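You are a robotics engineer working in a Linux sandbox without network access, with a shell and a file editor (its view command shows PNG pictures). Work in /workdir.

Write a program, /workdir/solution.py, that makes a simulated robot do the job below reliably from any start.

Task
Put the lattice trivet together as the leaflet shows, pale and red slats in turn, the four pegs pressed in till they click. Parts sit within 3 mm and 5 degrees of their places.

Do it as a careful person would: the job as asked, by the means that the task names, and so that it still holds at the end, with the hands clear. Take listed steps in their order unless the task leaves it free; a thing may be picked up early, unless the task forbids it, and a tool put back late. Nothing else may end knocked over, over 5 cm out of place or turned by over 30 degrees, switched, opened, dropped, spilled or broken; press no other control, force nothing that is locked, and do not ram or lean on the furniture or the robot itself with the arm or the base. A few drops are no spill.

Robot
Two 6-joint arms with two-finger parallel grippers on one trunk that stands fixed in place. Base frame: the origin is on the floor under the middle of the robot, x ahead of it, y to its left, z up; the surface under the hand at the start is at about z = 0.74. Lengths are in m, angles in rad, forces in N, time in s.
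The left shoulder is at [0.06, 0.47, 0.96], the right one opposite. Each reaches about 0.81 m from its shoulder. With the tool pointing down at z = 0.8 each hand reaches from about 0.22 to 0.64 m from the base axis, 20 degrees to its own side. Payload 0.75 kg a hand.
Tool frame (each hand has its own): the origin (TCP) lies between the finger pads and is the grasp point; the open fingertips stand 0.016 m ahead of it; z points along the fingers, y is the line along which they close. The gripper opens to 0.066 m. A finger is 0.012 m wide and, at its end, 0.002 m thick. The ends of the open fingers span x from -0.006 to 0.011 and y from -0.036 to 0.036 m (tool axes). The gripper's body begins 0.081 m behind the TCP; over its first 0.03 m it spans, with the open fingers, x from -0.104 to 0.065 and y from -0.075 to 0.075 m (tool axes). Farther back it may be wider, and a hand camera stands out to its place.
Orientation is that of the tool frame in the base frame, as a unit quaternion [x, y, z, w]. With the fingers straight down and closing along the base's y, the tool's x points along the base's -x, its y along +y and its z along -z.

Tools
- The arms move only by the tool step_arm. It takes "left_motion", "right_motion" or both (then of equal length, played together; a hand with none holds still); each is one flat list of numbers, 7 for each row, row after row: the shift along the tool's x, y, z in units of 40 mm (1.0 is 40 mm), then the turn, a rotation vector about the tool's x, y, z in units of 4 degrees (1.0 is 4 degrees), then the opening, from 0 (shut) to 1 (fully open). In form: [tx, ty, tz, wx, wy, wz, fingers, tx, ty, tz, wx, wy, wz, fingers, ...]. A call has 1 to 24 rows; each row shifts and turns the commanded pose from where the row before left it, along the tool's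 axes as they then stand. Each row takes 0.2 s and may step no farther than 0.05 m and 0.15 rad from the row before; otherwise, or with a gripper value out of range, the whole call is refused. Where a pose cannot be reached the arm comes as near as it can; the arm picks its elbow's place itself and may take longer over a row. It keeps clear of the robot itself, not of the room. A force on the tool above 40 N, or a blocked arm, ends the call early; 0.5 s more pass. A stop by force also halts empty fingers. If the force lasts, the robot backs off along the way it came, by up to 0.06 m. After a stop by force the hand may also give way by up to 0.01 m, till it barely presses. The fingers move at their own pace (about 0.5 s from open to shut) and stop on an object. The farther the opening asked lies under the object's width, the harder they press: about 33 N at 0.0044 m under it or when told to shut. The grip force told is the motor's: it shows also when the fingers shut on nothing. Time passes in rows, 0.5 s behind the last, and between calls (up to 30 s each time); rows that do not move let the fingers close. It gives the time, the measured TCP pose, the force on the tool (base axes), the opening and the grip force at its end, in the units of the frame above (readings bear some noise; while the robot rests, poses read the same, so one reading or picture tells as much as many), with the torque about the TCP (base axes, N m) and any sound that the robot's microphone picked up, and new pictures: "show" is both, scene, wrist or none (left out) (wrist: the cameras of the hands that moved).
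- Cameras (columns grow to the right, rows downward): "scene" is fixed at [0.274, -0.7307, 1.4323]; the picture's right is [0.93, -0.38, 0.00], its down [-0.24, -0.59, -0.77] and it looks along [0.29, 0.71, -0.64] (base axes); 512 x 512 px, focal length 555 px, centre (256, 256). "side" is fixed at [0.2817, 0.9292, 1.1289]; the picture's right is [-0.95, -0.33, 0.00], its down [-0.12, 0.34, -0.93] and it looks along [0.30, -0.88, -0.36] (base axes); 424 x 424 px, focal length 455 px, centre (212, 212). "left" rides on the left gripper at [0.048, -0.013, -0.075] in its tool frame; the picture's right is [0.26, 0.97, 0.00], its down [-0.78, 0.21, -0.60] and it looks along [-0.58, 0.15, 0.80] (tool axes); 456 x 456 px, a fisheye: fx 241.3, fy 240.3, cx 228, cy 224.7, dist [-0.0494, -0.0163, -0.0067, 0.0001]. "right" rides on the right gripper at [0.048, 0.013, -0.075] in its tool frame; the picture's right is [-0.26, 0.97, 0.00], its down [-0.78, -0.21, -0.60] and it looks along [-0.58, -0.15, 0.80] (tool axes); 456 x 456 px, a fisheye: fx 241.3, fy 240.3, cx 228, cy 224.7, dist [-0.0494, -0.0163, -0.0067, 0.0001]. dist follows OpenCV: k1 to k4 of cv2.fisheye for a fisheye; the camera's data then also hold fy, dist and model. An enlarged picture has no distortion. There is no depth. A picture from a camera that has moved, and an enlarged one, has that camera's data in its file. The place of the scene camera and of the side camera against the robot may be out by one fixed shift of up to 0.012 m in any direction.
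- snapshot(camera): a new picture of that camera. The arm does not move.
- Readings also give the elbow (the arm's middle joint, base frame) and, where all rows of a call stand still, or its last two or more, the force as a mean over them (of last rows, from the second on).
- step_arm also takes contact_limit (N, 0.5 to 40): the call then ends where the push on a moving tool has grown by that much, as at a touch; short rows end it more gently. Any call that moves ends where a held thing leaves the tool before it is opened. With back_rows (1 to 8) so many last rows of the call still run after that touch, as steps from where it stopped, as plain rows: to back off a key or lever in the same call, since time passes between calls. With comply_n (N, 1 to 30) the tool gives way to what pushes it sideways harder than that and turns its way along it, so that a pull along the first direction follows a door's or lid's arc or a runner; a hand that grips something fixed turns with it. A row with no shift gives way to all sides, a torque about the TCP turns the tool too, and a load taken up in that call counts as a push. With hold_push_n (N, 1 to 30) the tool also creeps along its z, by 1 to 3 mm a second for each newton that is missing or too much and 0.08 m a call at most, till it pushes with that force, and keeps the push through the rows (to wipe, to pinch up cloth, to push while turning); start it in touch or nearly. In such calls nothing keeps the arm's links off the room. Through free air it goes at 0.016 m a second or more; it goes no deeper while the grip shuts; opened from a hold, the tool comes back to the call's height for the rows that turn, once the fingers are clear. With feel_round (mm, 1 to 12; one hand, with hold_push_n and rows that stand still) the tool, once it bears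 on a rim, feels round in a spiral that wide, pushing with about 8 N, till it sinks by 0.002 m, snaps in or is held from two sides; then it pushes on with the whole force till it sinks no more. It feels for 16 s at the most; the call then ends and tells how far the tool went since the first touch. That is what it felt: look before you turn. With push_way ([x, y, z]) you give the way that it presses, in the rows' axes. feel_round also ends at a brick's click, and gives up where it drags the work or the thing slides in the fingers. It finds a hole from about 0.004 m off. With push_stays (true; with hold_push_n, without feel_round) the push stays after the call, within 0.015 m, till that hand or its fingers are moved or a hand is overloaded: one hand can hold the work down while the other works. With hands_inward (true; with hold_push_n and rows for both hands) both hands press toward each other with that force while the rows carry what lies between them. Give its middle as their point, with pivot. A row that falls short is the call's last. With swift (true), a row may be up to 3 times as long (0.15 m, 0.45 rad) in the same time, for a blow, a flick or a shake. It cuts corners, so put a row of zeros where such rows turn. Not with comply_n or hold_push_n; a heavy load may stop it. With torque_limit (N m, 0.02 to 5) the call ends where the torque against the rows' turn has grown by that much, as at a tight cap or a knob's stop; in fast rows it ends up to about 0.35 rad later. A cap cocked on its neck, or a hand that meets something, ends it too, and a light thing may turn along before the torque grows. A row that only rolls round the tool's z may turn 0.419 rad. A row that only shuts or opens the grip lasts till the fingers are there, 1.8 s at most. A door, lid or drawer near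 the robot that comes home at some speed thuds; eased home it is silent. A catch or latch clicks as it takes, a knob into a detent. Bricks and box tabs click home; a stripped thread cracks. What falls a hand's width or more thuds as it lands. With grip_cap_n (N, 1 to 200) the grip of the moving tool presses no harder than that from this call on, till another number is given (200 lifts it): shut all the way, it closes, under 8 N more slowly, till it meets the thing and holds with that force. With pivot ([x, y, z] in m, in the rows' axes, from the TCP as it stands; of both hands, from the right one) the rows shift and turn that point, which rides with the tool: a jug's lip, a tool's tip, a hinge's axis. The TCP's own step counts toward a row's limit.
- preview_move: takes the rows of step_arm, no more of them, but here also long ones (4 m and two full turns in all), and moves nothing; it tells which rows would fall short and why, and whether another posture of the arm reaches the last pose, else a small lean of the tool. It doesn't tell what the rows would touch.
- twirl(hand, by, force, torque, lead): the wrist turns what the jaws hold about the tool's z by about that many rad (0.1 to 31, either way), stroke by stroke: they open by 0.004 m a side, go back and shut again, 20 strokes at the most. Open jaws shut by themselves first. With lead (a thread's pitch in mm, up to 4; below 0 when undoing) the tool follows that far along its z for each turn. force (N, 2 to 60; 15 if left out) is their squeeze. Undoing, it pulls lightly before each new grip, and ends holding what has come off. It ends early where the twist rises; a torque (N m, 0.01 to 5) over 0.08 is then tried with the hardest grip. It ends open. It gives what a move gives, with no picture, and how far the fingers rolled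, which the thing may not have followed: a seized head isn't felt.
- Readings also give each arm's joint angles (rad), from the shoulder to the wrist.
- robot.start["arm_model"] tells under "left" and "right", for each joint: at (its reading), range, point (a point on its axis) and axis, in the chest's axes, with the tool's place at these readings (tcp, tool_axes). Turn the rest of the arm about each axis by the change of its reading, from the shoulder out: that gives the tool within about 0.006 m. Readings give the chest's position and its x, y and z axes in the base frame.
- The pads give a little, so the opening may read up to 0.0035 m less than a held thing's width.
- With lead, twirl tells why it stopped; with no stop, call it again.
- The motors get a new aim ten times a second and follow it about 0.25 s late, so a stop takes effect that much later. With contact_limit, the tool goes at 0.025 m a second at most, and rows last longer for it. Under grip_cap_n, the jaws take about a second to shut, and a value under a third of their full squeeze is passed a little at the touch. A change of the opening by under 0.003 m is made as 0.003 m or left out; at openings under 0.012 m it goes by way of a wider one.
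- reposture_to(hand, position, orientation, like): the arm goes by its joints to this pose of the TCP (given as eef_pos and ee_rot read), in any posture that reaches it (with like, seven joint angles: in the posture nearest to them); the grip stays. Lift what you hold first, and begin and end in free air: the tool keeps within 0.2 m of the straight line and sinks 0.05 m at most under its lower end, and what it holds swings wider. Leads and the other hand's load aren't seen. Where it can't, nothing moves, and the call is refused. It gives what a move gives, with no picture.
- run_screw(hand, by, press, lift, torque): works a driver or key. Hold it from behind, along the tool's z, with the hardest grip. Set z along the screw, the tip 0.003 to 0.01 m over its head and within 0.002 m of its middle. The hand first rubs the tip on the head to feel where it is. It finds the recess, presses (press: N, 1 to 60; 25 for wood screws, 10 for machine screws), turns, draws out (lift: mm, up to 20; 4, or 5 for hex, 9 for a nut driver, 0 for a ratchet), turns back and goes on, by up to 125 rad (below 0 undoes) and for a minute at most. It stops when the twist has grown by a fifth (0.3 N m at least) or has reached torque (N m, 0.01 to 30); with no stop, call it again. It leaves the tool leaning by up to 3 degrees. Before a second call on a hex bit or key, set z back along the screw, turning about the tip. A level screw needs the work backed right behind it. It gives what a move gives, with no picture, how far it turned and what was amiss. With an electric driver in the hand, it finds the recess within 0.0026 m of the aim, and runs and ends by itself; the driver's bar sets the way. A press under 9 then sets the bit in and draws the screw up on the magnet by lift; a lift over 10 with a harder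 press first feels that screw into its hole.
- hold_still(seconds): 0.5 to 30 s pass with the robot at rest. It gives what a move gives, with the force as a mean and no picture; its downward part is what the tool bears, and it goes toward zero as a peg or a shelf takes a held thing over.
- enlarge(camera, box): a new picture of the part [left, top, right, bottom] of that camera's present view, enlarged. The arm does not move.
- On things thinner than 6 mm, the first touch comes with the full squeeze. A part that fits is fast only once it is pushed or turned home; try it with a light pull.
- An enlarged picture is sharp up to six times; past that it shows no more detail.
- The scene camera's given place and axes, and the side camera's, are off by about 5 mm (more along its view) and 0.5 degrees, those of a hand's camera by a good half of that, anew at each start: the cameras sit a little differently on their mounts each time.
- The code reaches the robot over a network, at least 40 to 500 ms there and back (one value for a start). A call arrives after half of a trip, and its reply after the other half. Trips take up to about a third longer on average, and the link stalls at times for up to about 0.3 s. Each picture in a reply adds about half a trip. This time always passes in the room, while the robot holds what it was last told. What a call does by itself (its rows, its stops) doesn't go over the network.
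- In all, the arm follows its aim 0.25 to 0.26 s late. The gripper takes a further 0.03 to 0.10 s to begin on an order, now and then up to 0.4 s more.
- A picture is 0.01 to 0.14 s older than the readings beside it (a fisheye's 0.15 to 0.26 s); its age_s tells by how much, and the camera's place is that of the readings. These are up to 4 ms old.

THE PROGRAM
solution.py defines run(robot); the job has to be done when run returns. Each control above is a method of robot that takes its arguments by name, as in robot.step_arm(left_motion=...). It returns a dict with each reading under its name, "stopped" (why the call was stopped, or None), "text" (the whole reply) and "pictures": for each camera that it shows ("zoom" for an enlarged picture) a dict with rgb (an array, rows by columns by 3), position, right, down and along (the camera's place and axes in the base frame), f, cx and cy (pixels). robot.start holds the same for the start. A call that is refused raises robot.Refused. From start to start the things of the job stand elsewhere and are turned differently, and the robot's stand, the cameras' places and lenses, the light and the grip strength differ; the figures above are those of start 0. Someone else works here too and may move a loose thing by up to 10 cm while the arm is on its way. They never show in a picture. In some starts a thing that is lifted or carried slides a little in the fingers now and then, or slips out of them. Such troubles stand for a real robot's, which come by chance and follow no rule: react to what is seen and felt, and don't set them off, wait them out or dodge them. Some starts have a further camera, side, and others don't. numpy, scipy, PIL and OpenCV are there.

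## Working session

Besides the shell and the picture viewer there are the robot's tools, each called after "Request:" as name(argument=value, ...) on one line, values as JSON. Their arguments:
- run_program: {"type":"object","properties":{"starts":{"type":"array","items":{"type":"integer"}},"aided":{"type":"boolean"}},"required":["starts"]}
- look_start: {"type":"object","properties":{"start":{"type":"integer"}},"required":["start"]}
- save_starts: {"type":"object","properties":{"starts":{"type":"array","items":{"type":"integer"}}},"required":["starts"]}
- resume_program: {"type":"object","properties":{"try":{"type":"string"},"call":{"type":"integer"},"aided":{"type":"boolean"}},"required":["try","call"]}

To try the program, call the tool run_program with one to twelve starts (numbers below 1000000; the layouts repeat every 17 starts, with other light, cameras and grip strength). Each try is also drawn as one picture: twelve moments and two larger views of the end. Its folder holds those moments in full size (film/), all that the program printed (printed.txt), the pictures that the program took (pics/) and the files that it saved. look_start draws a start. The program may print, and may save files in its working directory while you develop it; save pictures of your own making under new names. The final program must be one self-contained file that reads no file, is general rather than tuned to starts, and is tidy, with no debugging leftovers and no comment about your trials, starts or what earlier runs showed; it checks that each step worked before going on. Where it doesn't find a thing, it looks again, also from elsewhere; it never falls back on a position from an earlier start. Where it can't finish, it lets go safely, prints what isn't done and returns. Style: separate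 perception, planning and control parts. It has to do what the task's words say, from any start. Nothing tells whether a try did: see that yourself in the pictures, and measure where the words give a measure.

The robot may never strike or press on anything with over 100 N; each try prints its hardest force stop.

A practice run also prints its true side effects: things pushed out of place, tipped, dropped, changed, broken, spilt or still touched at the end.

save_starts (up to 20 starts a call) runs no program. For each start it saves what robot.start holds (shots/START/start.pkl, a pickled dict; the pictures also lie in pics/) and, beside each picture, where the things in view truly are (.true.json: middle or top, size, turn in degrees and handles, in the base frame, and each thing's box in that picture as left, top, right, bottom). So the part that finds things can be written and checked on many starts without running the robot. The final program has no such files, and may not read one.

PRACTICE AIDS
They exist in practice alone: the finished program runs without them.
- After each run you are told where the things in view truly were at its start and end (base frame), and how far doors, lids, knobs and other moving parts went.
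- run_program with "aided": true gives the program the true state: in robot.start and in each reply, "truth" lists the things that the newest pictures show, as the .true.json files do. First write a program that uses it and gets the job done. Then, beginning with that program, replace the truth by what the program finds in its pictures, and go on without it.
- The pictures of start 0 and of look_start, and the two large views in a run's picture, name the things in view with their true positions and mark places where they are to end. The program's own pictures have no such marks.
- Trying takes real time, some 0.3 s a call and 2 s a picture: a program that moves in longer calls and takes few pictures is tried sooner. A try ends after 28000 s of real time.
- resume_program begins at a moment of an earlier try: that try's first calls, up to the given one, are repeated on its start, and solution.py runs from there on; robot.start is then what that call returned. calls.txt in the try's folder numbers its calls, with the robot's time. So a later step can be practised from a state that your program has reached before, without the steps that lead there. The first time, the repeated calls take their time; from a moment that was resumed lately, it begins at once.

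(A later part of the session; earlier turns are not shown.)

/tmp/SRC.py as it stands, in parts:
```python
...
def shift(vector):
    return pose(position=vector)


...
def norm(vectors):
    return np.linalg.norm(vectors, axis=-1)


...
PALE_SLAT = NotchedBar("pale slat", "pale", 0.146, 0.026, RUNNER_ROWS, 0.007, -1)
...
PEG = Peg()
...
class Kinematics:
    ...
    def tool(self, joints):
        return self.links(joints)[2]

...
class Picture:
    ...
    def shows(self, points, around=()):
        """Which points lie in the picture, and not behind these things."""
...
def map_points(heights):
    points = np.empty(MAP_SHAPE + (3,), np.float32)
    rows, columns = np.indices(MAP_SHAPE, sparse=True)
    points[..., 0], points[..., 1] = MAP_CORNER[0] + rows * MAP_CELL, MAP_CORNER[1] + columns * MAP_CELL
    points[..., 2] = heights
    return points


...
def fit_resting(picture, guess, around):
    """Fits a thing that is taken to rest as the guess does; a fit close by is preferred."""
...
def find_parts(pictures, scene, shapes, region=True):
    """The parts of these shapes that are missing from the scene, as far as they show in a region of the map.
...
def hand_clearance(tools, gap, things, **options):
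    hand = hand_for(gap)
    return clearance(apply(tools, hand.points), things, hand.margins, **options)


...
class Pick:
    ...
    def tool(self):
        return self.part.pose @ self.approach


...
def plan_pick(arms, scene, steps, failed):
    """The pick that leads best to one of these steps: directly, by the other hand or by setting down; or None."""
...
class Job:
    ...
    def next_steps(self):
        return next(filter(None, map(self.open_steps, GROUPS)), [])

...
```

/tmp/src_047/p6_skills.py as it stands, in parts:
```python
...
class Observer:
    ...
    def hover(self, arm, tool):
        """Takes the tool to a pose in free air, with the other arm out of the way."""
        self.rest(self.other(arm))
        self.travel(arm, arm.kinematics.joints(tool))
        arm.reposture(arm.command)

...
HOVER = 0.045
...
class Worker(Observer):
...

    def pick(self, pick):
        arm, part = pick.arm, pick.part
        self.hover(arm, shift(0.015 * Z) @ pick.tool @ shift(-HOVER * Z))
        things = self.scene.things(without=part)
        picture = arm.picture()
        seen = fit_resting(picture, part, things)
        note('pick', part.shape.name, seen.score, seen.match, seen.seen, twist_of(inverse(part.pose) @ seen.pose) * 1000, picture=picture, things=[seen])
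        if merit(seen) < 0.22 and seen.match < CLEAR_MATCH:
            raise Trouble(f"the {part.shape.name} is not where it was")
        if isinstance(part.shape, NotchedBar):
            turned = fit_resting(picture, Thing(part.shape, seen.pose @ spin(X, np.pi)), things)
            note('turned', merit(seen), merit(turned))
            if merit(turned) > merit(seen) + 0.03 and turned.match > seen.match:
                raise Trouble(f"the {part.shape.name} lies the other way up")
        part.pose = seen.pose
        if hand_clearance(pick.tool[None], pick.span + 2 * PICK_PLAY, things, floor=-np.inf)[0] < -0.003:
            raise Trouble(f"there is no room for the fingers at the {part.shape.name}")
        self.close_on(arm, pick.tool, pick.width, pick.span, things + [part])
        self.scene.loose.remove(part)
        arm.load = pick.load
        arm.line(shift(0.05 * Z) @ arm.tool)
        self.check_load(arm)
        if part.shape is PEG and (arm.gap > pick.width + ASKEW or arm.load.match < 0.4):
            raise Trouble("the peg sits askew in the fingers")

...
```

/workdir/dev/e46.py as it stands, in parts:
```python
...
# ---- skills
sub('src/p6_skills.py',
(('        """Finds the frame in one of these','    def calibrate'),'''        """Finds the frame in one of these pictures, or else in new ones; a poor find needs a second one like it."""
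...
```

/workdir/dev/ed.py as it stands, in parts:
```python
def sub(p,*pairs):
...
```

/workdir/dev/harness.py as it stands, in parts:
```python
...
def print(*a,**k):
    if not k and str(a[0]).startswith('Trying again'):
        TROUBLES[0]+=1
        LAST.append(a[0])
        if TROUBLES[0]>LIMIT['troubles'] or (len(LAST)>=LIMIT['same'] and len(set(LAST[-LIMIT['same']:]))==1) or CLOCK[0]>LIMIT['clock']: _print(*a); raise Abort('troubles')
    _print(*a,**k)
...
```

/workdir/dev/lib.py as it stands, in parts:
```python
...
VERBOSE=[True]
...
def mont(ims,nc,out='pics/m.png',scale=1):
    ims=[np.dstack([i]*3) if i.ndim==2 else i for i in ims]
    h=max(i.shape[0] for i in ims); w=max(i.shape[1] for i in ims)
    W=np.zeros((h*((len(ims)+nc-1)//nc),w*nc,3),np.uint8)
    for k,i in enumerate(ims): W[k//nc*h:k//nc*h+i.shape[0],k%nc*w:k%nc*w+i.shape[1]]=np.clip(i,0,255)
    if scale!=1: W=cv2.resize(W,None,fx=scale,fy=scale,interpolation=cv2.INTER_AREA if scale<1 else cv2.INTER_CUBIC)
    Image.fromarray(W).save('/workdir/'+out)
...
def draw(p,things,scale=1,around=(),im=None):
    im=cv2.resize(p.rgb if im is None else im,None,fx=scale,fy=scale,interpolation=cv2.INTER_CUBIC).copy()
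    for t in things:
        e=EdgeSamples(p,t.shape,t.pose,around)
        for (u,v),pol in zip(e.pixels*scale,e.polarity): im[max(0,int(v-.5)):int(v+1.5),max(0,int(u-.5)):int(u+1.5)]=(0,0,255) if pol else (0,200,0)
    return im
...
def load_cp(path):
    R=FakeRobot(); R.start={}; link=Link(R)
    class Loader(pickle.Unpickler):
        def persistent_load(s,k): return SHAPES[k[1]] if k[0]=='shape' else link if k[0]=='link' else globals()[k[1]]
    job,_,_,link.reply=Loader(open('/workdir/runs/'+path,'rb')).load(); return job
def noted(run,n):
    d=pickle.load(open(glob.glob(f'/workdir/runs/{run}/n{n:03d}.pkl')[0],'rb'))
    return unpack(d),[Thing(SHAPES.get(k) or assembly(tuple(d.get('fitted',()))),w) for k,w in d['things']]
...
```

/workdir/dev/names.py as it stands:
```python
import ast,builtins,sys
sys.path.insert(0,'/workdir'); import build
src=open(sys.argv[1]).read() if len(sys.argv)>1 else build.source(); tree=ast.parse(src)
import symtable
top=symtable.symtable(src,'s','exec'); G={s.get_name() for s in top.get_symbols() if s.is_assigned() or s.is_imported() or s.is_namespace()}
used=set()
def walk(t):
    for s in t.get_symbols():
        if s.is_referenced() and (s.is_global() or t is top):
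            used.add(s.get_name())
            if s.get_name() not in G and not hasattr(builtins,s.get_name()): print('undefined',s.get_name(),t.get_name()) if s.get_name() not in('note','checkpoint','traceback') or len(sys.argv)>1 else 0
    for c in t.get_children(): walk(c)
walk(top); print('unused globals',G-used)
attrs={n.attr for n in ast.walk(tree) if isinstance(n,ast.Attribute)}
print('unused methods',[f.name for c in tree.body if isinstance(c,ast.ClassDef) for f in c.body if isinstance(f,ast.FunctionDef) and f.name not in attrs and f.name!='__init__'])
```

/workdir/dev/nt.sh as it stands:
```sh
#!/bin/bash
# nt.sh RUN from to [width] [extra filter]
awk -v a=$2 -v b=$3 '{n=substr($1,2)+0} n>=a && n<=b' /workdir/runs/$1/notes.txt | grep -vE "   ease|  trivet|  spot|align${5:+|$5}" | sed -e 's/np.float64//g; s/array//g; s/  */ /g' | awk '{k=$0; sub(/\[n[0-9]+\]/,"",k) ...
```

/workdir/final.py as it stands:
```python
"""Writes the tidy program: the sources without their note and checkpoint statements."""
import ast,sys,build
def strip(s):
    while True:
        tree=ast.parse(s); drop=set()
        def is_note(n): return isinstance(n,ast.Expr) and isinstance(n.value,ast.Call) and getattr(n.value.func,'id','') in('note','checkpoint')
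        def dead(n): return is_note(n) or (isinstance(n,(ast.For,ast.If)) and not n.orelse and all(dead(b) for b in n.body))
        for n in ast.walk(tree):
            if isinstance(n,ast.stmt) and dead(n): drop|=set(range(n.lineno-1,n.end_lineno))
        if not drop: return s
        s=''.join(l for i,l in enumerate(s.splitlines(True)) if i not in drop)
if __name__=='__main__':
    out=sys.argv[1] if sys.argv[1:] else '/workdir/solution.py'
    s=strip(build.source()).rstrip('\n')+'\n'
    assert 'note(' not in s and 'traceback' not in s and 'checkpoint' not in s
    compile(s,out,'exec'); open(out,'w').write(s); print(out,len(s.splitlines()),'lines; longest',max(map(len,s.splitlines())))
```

```bash
cd /workdir; grep -n "pick peg 0.000" -B6 -A3 runs/047_start105/notes.txt | cut -c1-220 | head -60; dev/nt.sh 047_start106 228 260 200; dev/nt.sh 047_start106 715 830 200 "push|stage|probe"; sed -n 330,420p src/p4_plan.py
```

```text
900-#1273  align 0.670 0.246 [-0.4  0.8  6.2  1.4  0.7  0.6]
901-#1273  align 0.689 0.537 [3.2 2.5 7.6 0.1 1.1 0.5]
902-#1273 [n265] seat 9 0.682 0.732 [44.8 -5.5 84.6 -0.8  5.5 -0.8]
903-#1273 [n266] seat 9 0.682 0.732 [44.8 -5.5 84.6 -0.8  5.5 -0.8]
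904-#1273  == checkpoint [13] clock 2550 cpu 281
905-#1273  PICK peg right [529.7  38.4 747.2] 8.938 0.018 0.060 34.628 [ 2.5 -0.   9. ]
906:#1277 [n267] pick peg 0.000 0.000 0.000 [0. 0. 0. 0. 0. 0.]
907-#1277  TROUBLE the peg is not where it was 
908-#1284  spot [530.  38. 749.] 0.336 0.330
909-#1284 [n268] search [529.7  38.4 760. ] 0.050 [('peg', array([530.,  36., 745.]), 77, 0.5, 0.66)]
910-#1284 [n269] search [529.7  38.4 760. ] 0.050 [('peg', array([530.,  36., 745.]), 77, 0.5, 0.66)]
911-#1284  boards []
912-#1284  drags 0.279 0 False
913-#1284  == checkpoint [13] clock 2576 cpu 284
914-#1284  PICK peg right [529.7  36.  745.1] 10.220 0.018 0.060 35.555 [ 2.5 -0.  13. ]
915:#1289 [n270] pick peg 0.000 0.000 0.000 [0. 0. 0. 0. 0. 0.]
916-#1289  TROUBLE the peg is not where it was 
917-#1297  spot [530.  38. 749.] 0.345 0.356
918-#1297 [n271] search [529.7  36.  760. ] 0.050 [('peg', array([529.,  39., 749.]), 77, 0.55, 0.64)]
--
928-#1337  drags 0.304 0 False
929-#1337  == checkpoint [13] clock 2666 cpu 304
930-#1345  spot [530.  40. 749.] 0.315 0.338
931-#1345 [n286] search [530.3  40.5 760. ] 0.045 [('peg', array([530.,  39., 751.]), 77, 0.53, 0.63)]
932-#1345 [n287] search [530.3  40.5 760. ] 0.045 [('peg', array([530.,  39., 751.]), 77, 0.53, 0.63)]
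933-#1345  PICK peg right [530.   38.9 750.6] 11.745 0.018 0.060 35.535 [ 2.5 -0.  11. ]
934:#1349 [n288] pick peg 0.000 0.000 0.000 [0. 0. 0. 0. 0. 0.]
935-#1349  TROUBLE the peg is not where it was 
936-#1356  spot [530.  40. 749.] 0.357 0.372
937-#1356  spot [476. -10. 789.] 0.123 0.050
#232 [n043] seat 1 0.723 0.639 [-22.5 1.1 1. -0.6 -0.5 0.2]
#232 == checkpoint [0] clock 493 cpu 126
#232 PICK runner left [685.9 287. 757.8] 4.221 0.030 0.030 46.647 [ 5.7 64.5 19.4]
#235 [n045] pick runner 0.662 0.303 0.633 [ -1.5 -16.9 16. -0.6 5.3 0.8]
#235 TROUBLE the runner is not where it was 
#242 [n046] search [685.9 287. 760. ] 0.050 [('runner', ([688., 287., 759.]), 1, 0.7, 0.58)]
#242 boards [(0.509717992886345)]
#242 drags 0.617 0 False
#242 == checkpoint [0] clock 510 cpu 139
#242 PICK runner left [687.9 287.3 758.6] 4.324 0.030 0.030 46.984 [ 5.7 21.5 19.4]
#245 [n048] pick runner 0.716 0.299 0.628 [ 4.5 -2.7 -18. -0.8 1.3 -0.8]
#245 TROUBLE the runner is not where it was 
#251 [n049] search [687.9 287.3 760. ] 0.050 [('runner', ([687., 287., 761.]), 0, 0.79, 0.69)]
#251 boards [(0.5802851590596703)]
#251 drags 0.617 0 False
#251 == checkpoint [0] clock 537 cpu 142
#251 PICK runner left [687.2 286.5 760.5] 5.075 0.012 0.012 20.674 [-59.8 -0. 27.2]
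#254 [n051] pick runner 0.879 0.700 0.737 [ 9.5 -3.7 -2.4 -0.2 -0.1 0.1]
#254 turned 0.615 0.278
#257 close_on [ 1.2 -1.9 -0.5 0.3 0.3 0. ] None
#258 gap 0.011
#260 [n052] load 0.704 0.425 [-34.8 0.7 12.8 -0.5 -0.6 -0.7] 0.011
#260 fit runner 0 0.010 left 12.249
#715 [n165] search [580.4 468.6 760. ] 0.045 [('peg', ([581., 468., 751.]), 78, 0.94, 0.84)]
#715 PICK peg left [581.2 468. 751.1] 3.057 0.018 0.018 22.866 [ 2.5 -0. 11. ]
#718 [n167] pick peg 0.885 0.843 0.827 [-1.7 28.9 0.2 1.4 0.8 3.1]
#722 reply ['stopped in row 12 (left hand): touch']
#722 close_on [-3.5 22.1 14.9 7.5 -2.2 -0.7] stopped in row 12 (left hand): the force on the tool changed by as much as was asked; the commanded pose now lies on the row's line, as far along as the to
#725 reply ['stopped in row 4 (left hand): the force on the tool passed its limit at 40 N (the readings are from after the stop); the commanded pose is now the measured one']
#725 TROUBLE the fingers missed their hold 
#731 [n168] search [584.6 468.4 760. ] 0.050 [('peg', ([581., 468., 752.]), 78, 0.9, 0.86)]
#731 boards [(0.8105457428645522)]
#731 drags 0.000 0 False
#731 == checkpoint [12, 13] clock 1463 cpu 232
#731 PICK peg left [581.5 468.4 751.7] 0.149 0.018 0.018 11.200 [ 2.5 -0. 9. ]
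#734 [n170] pick peg 0.928 0.890 0.804 [10. 3.2 -2.1 0.5 -0.2 0.1]
#737 close_on [ 0.4 -1. -1.1 -0.9 -0.1 0.7] None
#738 gap 0.017
#740 [n171] load 0.941 0.550 [-0. -7.9 2.3 0.9 0.1 -0.2] 0.017
#741 [n172] closely 0.862 0.539 [ -0. -11. 0.2 1. 0.3 -0.3]
#741 handover 5.659 0.008
#744 [n173] load 0.884 0.550 [ 0. 3. 2.5 -0.6 -0.1 1.2] 0.017
#745 [n174] closely 0.867 0.540 [ 0. -3.6 1. 0. -0. -0. ]
#748 [n175] offer 0.855 0.924 0.566 [ 0.2 -2.5 0.1 -1.1 -1.1 -0.4]
#751 close_on [-9.3 2.3 -5.9 0.4 2.2 0. ] None
#752 gap 0.007
#757 [n176] load 0.838 0.477 [ 1.5 -15.8 -0.8 0.6 -0.1 -1. ] 0.006
#758 [n177] closely 0.884 0.487 [-0.2 0.9 -0.1 0. -0.1 -0.1]
#758 handover 2.763 0.018
#761 [n178] load 0.867 0.488 [-3.6 -8.1 2. 0.3 -0.1 -0. ] 0.006
#762 [n179] closely 0.928 0.487 [-2.3 -0.3 0.2 -0. -0.1 0.1]
#766 [n180] offer 0.751 0.808 0.555 [-2.5 1.4 -0.2 1.2 -0.6 -0.3]
#769 close_on [ 5.3 0.1 -1.3 0.5 0.4 0.8] None
#770 gap 0.016
#775 [n181] load 0.887 0.572 [ 1.2 -13.9 -1.1 0.4 0.1 -1.7] 0.016
#776 [n182] closely 0.775 0.573 [ 0.2 -4.8 -0.1 0.3 0.2 -1.5]
#776 fit peg 12 0.083 left 41.831
#784 [n183] seat 9 0.673 0.753 [ 9.1 -2. -56.5 -0.5 3.3 -0.5]
#791 [n185] seat 9 0.719 0.766 [ 23.6 -0.3 -59.3 -0.5 3.3 -0.2]
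#791 TROUBLE the end bar has been moved 
#796 reply ['stopped in row 5 (left hand): touch']
#805 [n187] search [420.3 280.4 760. ] 0.050 [('peg', ([418., 280., 760.]), 77, 0.88, 0.84)]
#805 boards [(0.8158391026538048)]
#805 drags 0.000 0 False
#805 == checkpoint [12, 13] clock 1596 cpu 249
#812 [n189] seat 9 0.691 0.770 [ 5.5 -1.4 -57. -0.5 3.2 -0.3]
#819 [n191] seat 9 0.718 0.769 [ 21. -2. -59.5 -0.6 3.3 -0.2]
#819 TROUBLE the end bar does not lie in its place 
#819 drags 0.013 0 False
#819 == checkpoint [9] clock 1624 cpu 256
#819 PICK end bar right [ 397.1 -113.2 771.6] 0.936 0.028 0.028 24.203 [48. -0. -5.9]
#823 [n193] pick end bar 0.333 0.893 0.513 [-4.3 3.8 -5.2 4.3 -0.4 -3.1]
#826 close_on [ 0.8 0.8 1.4 -0.7 0.7 -0.9] None
#827 gap 0.027
#829 [n194] load 0.678 0.344 [14.3 20.5 4.1 0.9 -0.2 -1. ] 0.027
#829 fit end bar 9 0.381 right 25.275
    tools = (gives @ load.pose)[:, None] @ takes[best]
    facing = (taker.kinematics.sign * tools[..., 1, 2] > 0.25) & stays_high(tools)
    totals = np.where(facing, costs[best] + efforts[:, None], np.inf)
    totals[facing] += np.maximum(strain(taker, tools[facing]), strain(taker, tools[facing] @ shift(-0.06 * Z)))
    for _ in range(min(8, totals.size)):
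        give, take = np.unravel_index(np.argmin(totals), totals.shape)
        cost, kind = totals[give, take], kinds[best[take]]
        if not np.isfinite(cost):
            break
        if hand_clearance(tools[give, take][None], FULL_OPENING, things)[0] < 0.015:
            totals[give, take] = np.inf
            continue
        if later[kind] < onward[taker][kind]:
            held = Thing(shape, inverse(takes[best[take]]))
            cost += plan_handover(taker, giver, held, grasps.widths[kind], scene, onward, False)[0] - later[kind]
        if np.isfinite(cost):
            return cost + HANDOVER_COST, gives[give], takes[best[take]], grasps.widths[kind]
        totals[:, kinds[best] == kind] = np.inf
    return np.inf, None, None, None


class Pick:
    """An arm's grasp of a part. The part squares up to the hold as the fingers shut from their span."""

    def __init__(self, arm, part, kind, approach, span, cost):
        grasps = grasps_of(part.shape)
        self.arm, self.part, self.kind, self.approach, self.span, self.cost = arm, part, kind, approach, span, cost
        self.load, self.width = Thing(part.shape, inverse(grasps.poses[kind])), grasps.widths[kind]

    @property
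    def tool(self):
        return self.part.pose @ self.approach


def crowding(tools, spans, things):
    """The cost of having things close beside the fingertips, whatever lies under them."""
    tips = finger_corners(0, np.array([0.016, 0.008])).reshape(-1, 3)
    points = tips + np.sign(tips[:, 1] + np.repeat([1e-6, -1e-6], 8))[:, None] * Y * (spans[:, None, None] / 2 + PICK_PLAY)
    return 200 * (0.007 - clearance(apply(tools, points) + 0.005 * Z, things, enough=0.007, floor=-np.inf)) if len(tools) else 0


def picks_of(arm, part, things):
    """The best way to take a part with each of its grasps; askew ones are for parts far away."""
    shape, grasps = part.shape, grasps_of(part.shape)
    sunk = ground(part.points, [thing for thing in things if thing.shape is BOARD]) - part.points[:, 2]
    where = shift(sunk[sunk < 0.005].max(initial=0) * Z) @ part.pose
    slants = [(roll, 0) for roll in ((0,) if shape is PEG else (0, -8, 8, -16, 16, -24, 24))]
    if norm((part.position - arm.kinematics.shoulder)[:2]) > EASY_STRETCH:
        slants += [(0, way * skew) for skew in (14, 28, 40, 54, 68)[:5 if shape is PEG else 3] for way in (-1, 1)]
    picks = {}
    for roll, skew in np.array(slants) * DEG:
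        squared = where @ spin(X, roll) @ shape.symmetries[:, None] @ grasps.poses
        pads = shift((squared @ shift(FINGERTIP - 0.005 * Z))[..., :3, 3])
        swing = pads @ spin(Z, skew) @ inverse(pads)
        tools = swing @ squared
        spans = np.minimum(grasps.widths / np.cos(skew) + 0.025 * np.abs(np.tan(skew)), FULL_OPENING - 2 * PICK_PLAY)
        costs = grasp_costs(arm, tools, spans, things, PICK_PLAY, TIGHT_COST) + grasps.costs
        costs += 12 * abs(roll) + 4 * abs(skew) + 4 * tools[..., 2, 1] ** 2
        if abs(skew) > (30 * DEG if shape is PEG else 0):
            reach = np.abs(grasps.poses[:, :3] @ np.r_[FINGERTIP, 1])[:, 0] + grasps.widths / 2 * np.abs(np.tan(skew))
            costs[:, (grasps.widths > LENGTHWISE_WIDTH) | (reach > shape.size[0] / 2 - 0.007) & (shape is not PEG)] = np.inf
        able = np.isfinite(costs)
        costs[able] += crowding(tools[able], np.broadcast_to(spans, costs.shape)[able], things)
        if skew and able.any():
            swept = apply(swing[able] @ where, shape.points)
            costs[able] += 2 * (clearance(swept, [thing for thing in things if thing.shape is not BOARD], floor=0) < 0.002)
        for kind in np.flatnonzero(able.any(0)):
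            way = np.argmin(costs[:, kind])
            if kind not in picks or costs[way, kind] < picks[kind].cost:
                picks[kind] = Pick(arm, part, kind, inverse(where) @ tools[way, kind], spans[kind], costs[way, kind])
    return list(picks.values())


def stands(part):
    """Whether a part is an upright peg; that can be gripped in few ways, and is best used while many holes are free."""
    return part.shape is PEG and part.pose[2, 2] > 0.9


def plan_pick(arms, scene, steps, failed):
    """The pick that leads best to one of these steps: directly, by the other hand or by setting down; or None."""
    shape, onward = STEPS[steps[0]][0], fitting_costs(arms, scene, steps)
    picks = [pick for arm in arms for part in scene.loose if part.shape is shape
             for pick in picks_of(arm, part, scene.things(without=part))]
    if not picks:
        return None
    for pick, tool in itertools.product(picks, failed):
        miss = inverse(tool) @ pick.tool
        if norm(miss[:3, 3]) < 0.02:
            pick.cost += 1 * (shape is not PEG) + 1.5 * (min(abs(miss[1, 1]), miss[2, 2]) > 0.95)
    totals = {pick: pick.cost + min(onward[pick.arm][pick.kind] - STANDING_BONUS * stands(pick.part), SET_DOWN_COST)
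              for pick in picks}
```

```bash
cd /workdir; sed -n 1,150p src/p2_picture.py
```

```text
# =============================================================================
# Perception: pictures
# =============================================================================

def camera_pose(data):
    axes = np.array([data["right"], data["down"], data["along"]]).T
    return pose(Rotation.from_matrix(axes).as_matrix(), data["position"])


class Lens:
    """Maps between points in a camera's frame and its pixels."""

    def __init__(self, data):
        self.size = data["rgb"].shape[0]
        self.focal = np.array([data["f"], data.get("fy", data["f"])])
        self.centre = np.array([data["cx"], data["cy"]])
        self.distortion = np.r_[1, data["dist"]] if data.get("model") == "fisheye" else None

    def project(self, points):
        if self.distortion is None:
            scale = 1 / np.maximum(points[..., 2], 1e-4)
        else:
            radius = norm(points[..., :2]) + 1e-12
            angle = np.minimum(np.arctan2(radius, points[..., 2]), 1.3)
            scale = angle * np.polyval(self.distortion[::-1], angle ** 2) / radius
        return points[..., :2] * scale[..., None] * self.focal + self.centre

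    def open_pixels(self, mount, gap, margin):
        """The pixels that show more than the fingers and the rim of the lens."""
        mask = np.zeros((self.size, self.size), np.uint8)
        if self.distortion is None:
            mask[:] = 1
        else:
            cv2.circle(mask, tuple(int(c) for c in self.centre), int(0.97 * self.focal[0]), 1, -1)
            mask[int(self.centre[1] + 0.7 * self.focal[1]):] = 0
        heights = np.sort(np.r_[FINGER[:, 0], -0.005, -0.06])
        corners = apply(inverse(mount), finger_corners(gap, heights).reshape(-1, 3)).reshape(2, -1, 4, 3)
        for finger in corners:
            for a, b in zip(finger, finger[1:]):
                ends = np.vstack([a, b])
                pixels = self.project((ends[:, None] + ends[None]).reshape(-1, 3) / 2)
                cv2.fillConvexPoly(mask, cv2.convexHull(np.clip(pixels, -5000, 5000).astype(np.int32)), 0)
        mask[[0, -1]] = mask[:, [0, -1]] = 0
        return cv2.distanceTransform(mask, cv2.DIST_L2, 3) > margin


def sample(image, pixels, interpolation=cv2.INTER_LINEAR):
    """An image's values at pixel positions; zero outside of it."""
    count, width = pixels.size // 2, 256
    places = np.resize(np.float32(pixels - 0.5), (count // width + 1, width, 2))
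    return cv2.remap(image, places, None, interpolation).reshape(-1, *image.shape[2:])[:count].reshape(
        pixels.shape[:-1] + image.shape[2:])


# How much a pixel looks like each material, as weights of its log red, green and blue.
CUES = {
    "grey": (-1.0, 0.0, 1.0),
    "dark": (0.8, -1.9, 0.75),
    "red": (1.0, -1.6, 0.5),
    "pale": (-1.7, 1.0, 0.95),
    "brass": (0.2, 0.9, -1.15),
    "wood": (-0.3, 1.3, -1.0),
}


def cue_of(colours, material):
    return colours @ np.float32(CUES[material])


class Picture:
    """A hand camera's picture. Its pose follows the arm's latest calibration."""

    def __init__(self, arm, data, calibrated=True):
        self.arm, self.joints, self.lens = arm, arm.joints, Lens(data)
        self.data, self.rgb, self.offset = data, data["rgb"], pose()
        self.light = cv2.GaussianBlur((self.rgb.astype(np.float32) / 255) ** 2.2, (0, 0), 0.7)
        self.log = np.log(cv2.GaussianBlur(self.rgb.astype(np.float32), (0, 0), 0.7) + 12)
        margin = self.lens.focal[0] * (0.017 if calibrated else 0.06)
        self.usable = self.lens.open_pixels(arm.mount, arm.gap, margin).astype(np.uint8)

    @property
    def pose(self):
        return self.offset @ self.arm.kinematics.tool(self.joints) @ self.arm.mount

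    def align(self, seen, where):
        """Corrects the picture's pose so that a thing seen in it lies at a given pose."""
        self.offset = where @ inverse(seen.pose) @ self.offset

    def edginess(self):
        """How strong an edge runs near each pixel, for eight directions of its normal."""
        down, right = np.gradient(self.log, axis=(0, 1))
        maps = []
        for angle in np.arange(8) * np.pi / 8:
            slope = norm(right * np.float32(np.cos(angle)) + down * np.float32(np.sin(angle))) * self.usable
            slope = cv2.dilate(slope / (slope + 0.08), np.ones((3, 3)))
            maps.append(cv2.GaussianBlur(slope, (0, 0), 1) - 0.5 * cv2.GaussianBlur(slope, (0, 0), 6))
        return np.array(maps, np.float16)

    def cue(self, material, pixels):
        return cue_of(sample(self.log, pixels), material)

    def pixels(self, points):
        return self.lens.project(apply(inverse(self.pose), points))

    def shows(self, points, around=()):
        """Which points lie in the picture, and not behind these things."""
        seen, eye = sample(self.usable, self.pixels(points), cv2.INTER_NEAREST) > 0, self.pose[None, :3, 3]
        for thing in around:
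            back, grown = inverse(thing.pose), thing.shape.boxes + np.array([[-4e-4], [4e-4]])
            seen &= first_hit(apply(back, eye)[0], apply(back, points), grown) > 1
        return seen


# =============================================================================
# Perception: fitting a shape's edges
# =============================================================================

class EdgeSamples:
    """The edges of a shape that a picture should show, and where it does show them."""

    def __init__(self, picture, shape, where, around):
        self.picture, self.shape, self.material = picture, shape, shape.material
        self.to_camera = inverse(picture.pose) @ where
        self.eye = eye = inverse(self.to_camera)[:3, 3]
        edges = shape.edges_from(eye)
        facing = [((eye - edges[:, :3]) * edges[:, i:i + 3]).sum(1) >= 0 for i in (6, 9)]
        edges = edges[np.where(edges[:, 12] > 0, facing[0] | facing[1], facing[0] & facing[1])]
        edges = edges[first_hit(eye, edges[:, :3], shape.boxes + np.array([[3e-4], [-3e-4]])) > 1]
        self.whole_length = edges[:, 13].sum()
        seen = picture.shows(apply(where, edges[:, :3]), around)
        self.points, tangents, self.lengths = edges[seen, :3], edges[seen, 3:6], edges[seen, 13]
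        self.spans = self.project(self.points[:, None] + np.outer(self.lengths, (-0.9, 0.9))[..., None] * tangents[:, None])
        across = np.cross(tangents, unit(eye - self.points))
        self.lengths = self.lengths * norm(across)
        self.across = across = unit(across)
        self.pixels = self.project(self.points)
        along = unit(self.project(self.points + 1e-4 * tangents) - self.pixels)
        moved = (self.project(self.points + 1e-4 * across) - self.pixels) / 1e-4
        normals = moved - along * (moved * along).sum(1)[:, None]
        self.normals, self.scales = unit(normals), norm(normals)
        self.jacobian = np.c_[np.cross(self.points, across), across] * self.scales[:, None]
        sides = [shape.covers(eye, self.points + way * 8e-4 * across) for way in (1, -1)]
        self.polarity = sides[0].astype(int) - sides[1]

    def project(self, points):
        return self.picture.lens.project(apply(self.to_camera, points))

    def slope(self, lines):
        light = sample(self.picture.light, lines)
```

```bash
cd /workdir/dev; cat > e51.py <<'EOF'
from ed import sub
sub('src/p6_skills.py',
("""    def pick(self, pick):
        arm, part = pick.arm, pick.part
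        self.hover(arm, shift(0.015 * Z) @ pick.tool @ shift(-HOVER * Z))
        things = self.scene.things(without=part)
        picture = arm.picture()
        seen = fit_resting(picture, part, things)
""","""    def check_part(self, arm, part, things):
        \"\"\"Measures a loose part anew; one that was looked at closely and is hidden from here stays as it was seen.\"\"\"
        picture = arm.picture()
        if part.inspected and picture.shows(part.points, things).mean() < 0.1:
            return
        seen = fit_resting(picture, part, things)
"""),
("""        part.pose = seen.pose
        if hand_clearance(pick.tool[None]""","""        part.pose = seen.pose

    def pick(self, pick):
        arm, part = pick.arm, pick.part
        self.hover(arm, shift(0.015 * Z) @ pick.tool @ shift(-HOVER * Z))
        things = self.scene.things(without=part)
        self.check_part(arm, part, things)
        if hand_clearance(pick.tool[None]"""))
EOF
cat ed.py; python3 e51.py; cd ..; sed -n '/def check_part/,/def set_down/p' src/p6_skills.py
cat > dev/t81.py <<'EOF'
from lib import *
VERBOSE[0]=False
def cp(run,call): return load_cp(run+'/'+max((f for f in glob.glob('/workdir/runs/'+run+'/cp_*') if int(f.split('_')[-1][:-4])<=call),key=lambda f:int(f.split('_')[-1][:-4])).split('/')[-1])
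run='047_start105'
ims=[]
for call,n in ((1273,267),(1284,270)):
    job=cp(run,call); sc=job.scene; part=[p for p in sc.loose if p.shape is PEG][0]; p,_=noted(run,n)
    print(part.position,part.inspected,p.shows(part.points,sc.things(without=part)).mean(),p.shows(part.points).mean())
    ims.append(draw(p,[part],1.5))
mont(ims,2)
run='047_start111'
job=cp(run,483); sc=job.scene; sc.loose=[p for p in sc.loose if p.shape is not PALE_SLAT]
pics=[noted(run,n)[0] for n in (108,109)]
found,h=find_parts(pics,sc,[PALE_SLAT],norm(map_points(.76)-np.r_[432.7,-18.1,760]/1000)<.05+.073+.015)
sc.loose+=found; print([(f.position*1000) for f in found],job.next_steps())
pick=plan_pick(job.arms,sc,job.next_steps(),[]); print(pick and (pick.arm.side,pick.cost,pick.width,pick.tool[:3,3]*1000))
EOF
cd dev; python3 t81.py
```

```text
def sub(p,*pairs):
    p='/workdir/'+p; s=open(p).read()
    for a,b in pairs:
        if isinstance(a,tuple):
            i=s.index(a[0]); j=s.index(a[1],i) if a[1] else len(s); s=s[:i]+b+s[j:]
        else:
            assert a in s,a; s=s.replace(a,b)
    open(p,'w').write(s)
    def check_part(self, arm, part, things):
        """Measures a loose part anew; one that was looked at closely and is hidden from here stays as it was seen."""
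        picture = arm.picture()
        if part.inspected and picture.shows(part.points, things).mean() < 0.1:
            return
        seen = fit_resting(picture, part, things)
        note('pick', part.shape.name, seen.score, seen.match, seen.seen, twist_of(inverse(part.pose) @ seen.pose) * 1000, picture=picture, things=[seen])
        if merit(seen) < 0.22 and seen.match < CLEAR_MATCH:
            raise Trouble(f"the {part.shape.name} is not where it was")
        if isinstance(part.shape, NotchedBar):
            turned = fit_resting(picture, Thing(part.shape, seen.pose @ spin(X, np.pi)), things)
            note('turned', merit(seen), merit(turned))
            if merit(turned) > merit(seen) + 0.03 and turned.match > seen.match:
                raise Trouble(f"the {part.shape.name} lies the other way up")
        part.pose = seen.pose

    def pick(self, pick):
        arm, part = pick.arm, pick.part
        self.hover(arm, shift(0.015 * Z) @ pick.tool @ shift(-HOVER * Z))
        things = self.scene.things(without=part)
        self.check_part(arm, part, things)
        if hand_clearance(pick.tool[None], pick.span + 2 * PICK_PLAY, things, floor=-np.inf)[0] < -0.003:
            raise Trouble(f"there is no room for the fingers at the {part.shape.name}")
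        self.close_on(arm, pick.tool, pick.width, pick.span, things + [part])
        self.scene.loose.remove(part)
        arm.load = pick.load
        arm.line(shift(0.05 * Z) @ arm.tool)
        self.check_load(arm)
        if part.shape is PEG and (arm.gap > pick.width + ASKEW or arm.load.match < 0.4):
            raise Trouble("the peg sits askew in the fingers")

    def set_down(self, arm):
[0.53 0.04 0.75] True 0.0 1.0
[0.53 0.04 0.75] True 0.0 1.0
[array([457.08, -16.22, 771.18])] [3]
('right', np.float64(0.5830363383302637), np.float64(0.026), array([435.65, -21.84, 784.86]))
```

View /workdir/pics/m.png

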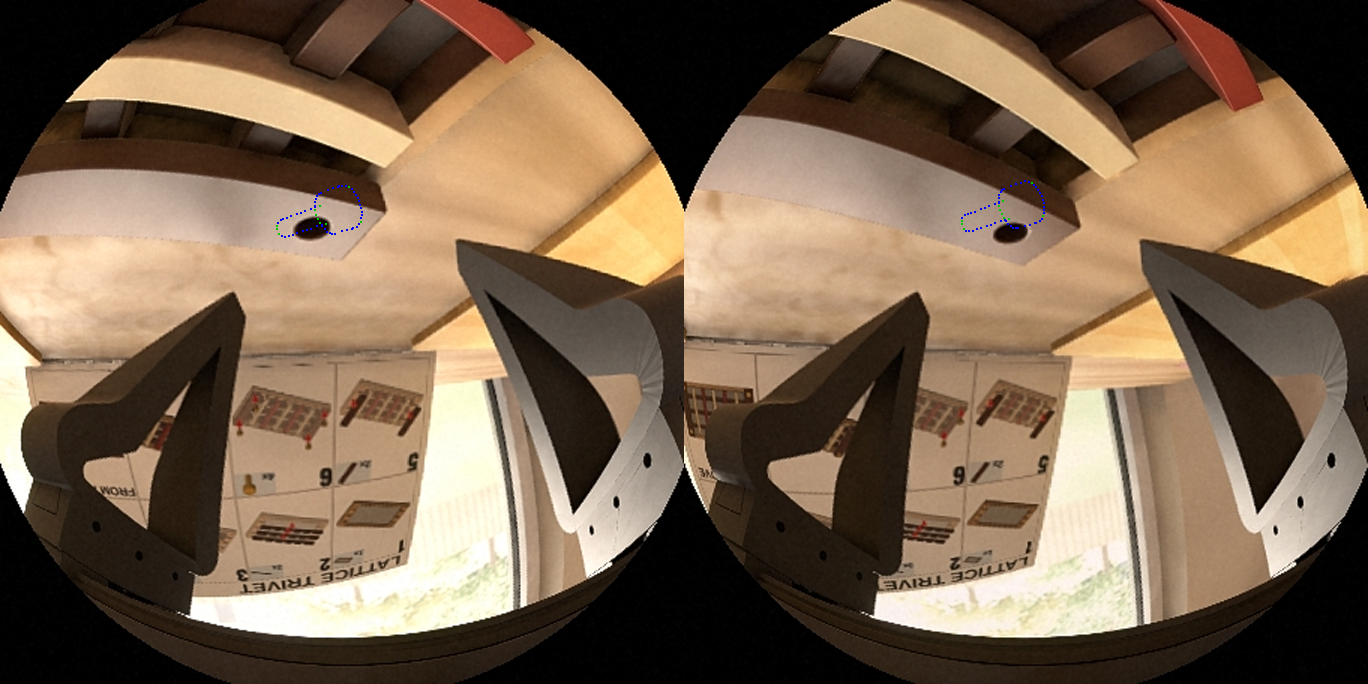

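```bash
cd /workdir; python3 final.py && python3 dev/names.py solution.py; cp -r src /tmp/src_048; cp solution.py /tmp/final_048.py; grep -n "open(\|pickle\|note(" solution.py
```

```text
/workdir/solution.py 3027 lines; longest 128
unused globals {'run'}
unused methods []
```

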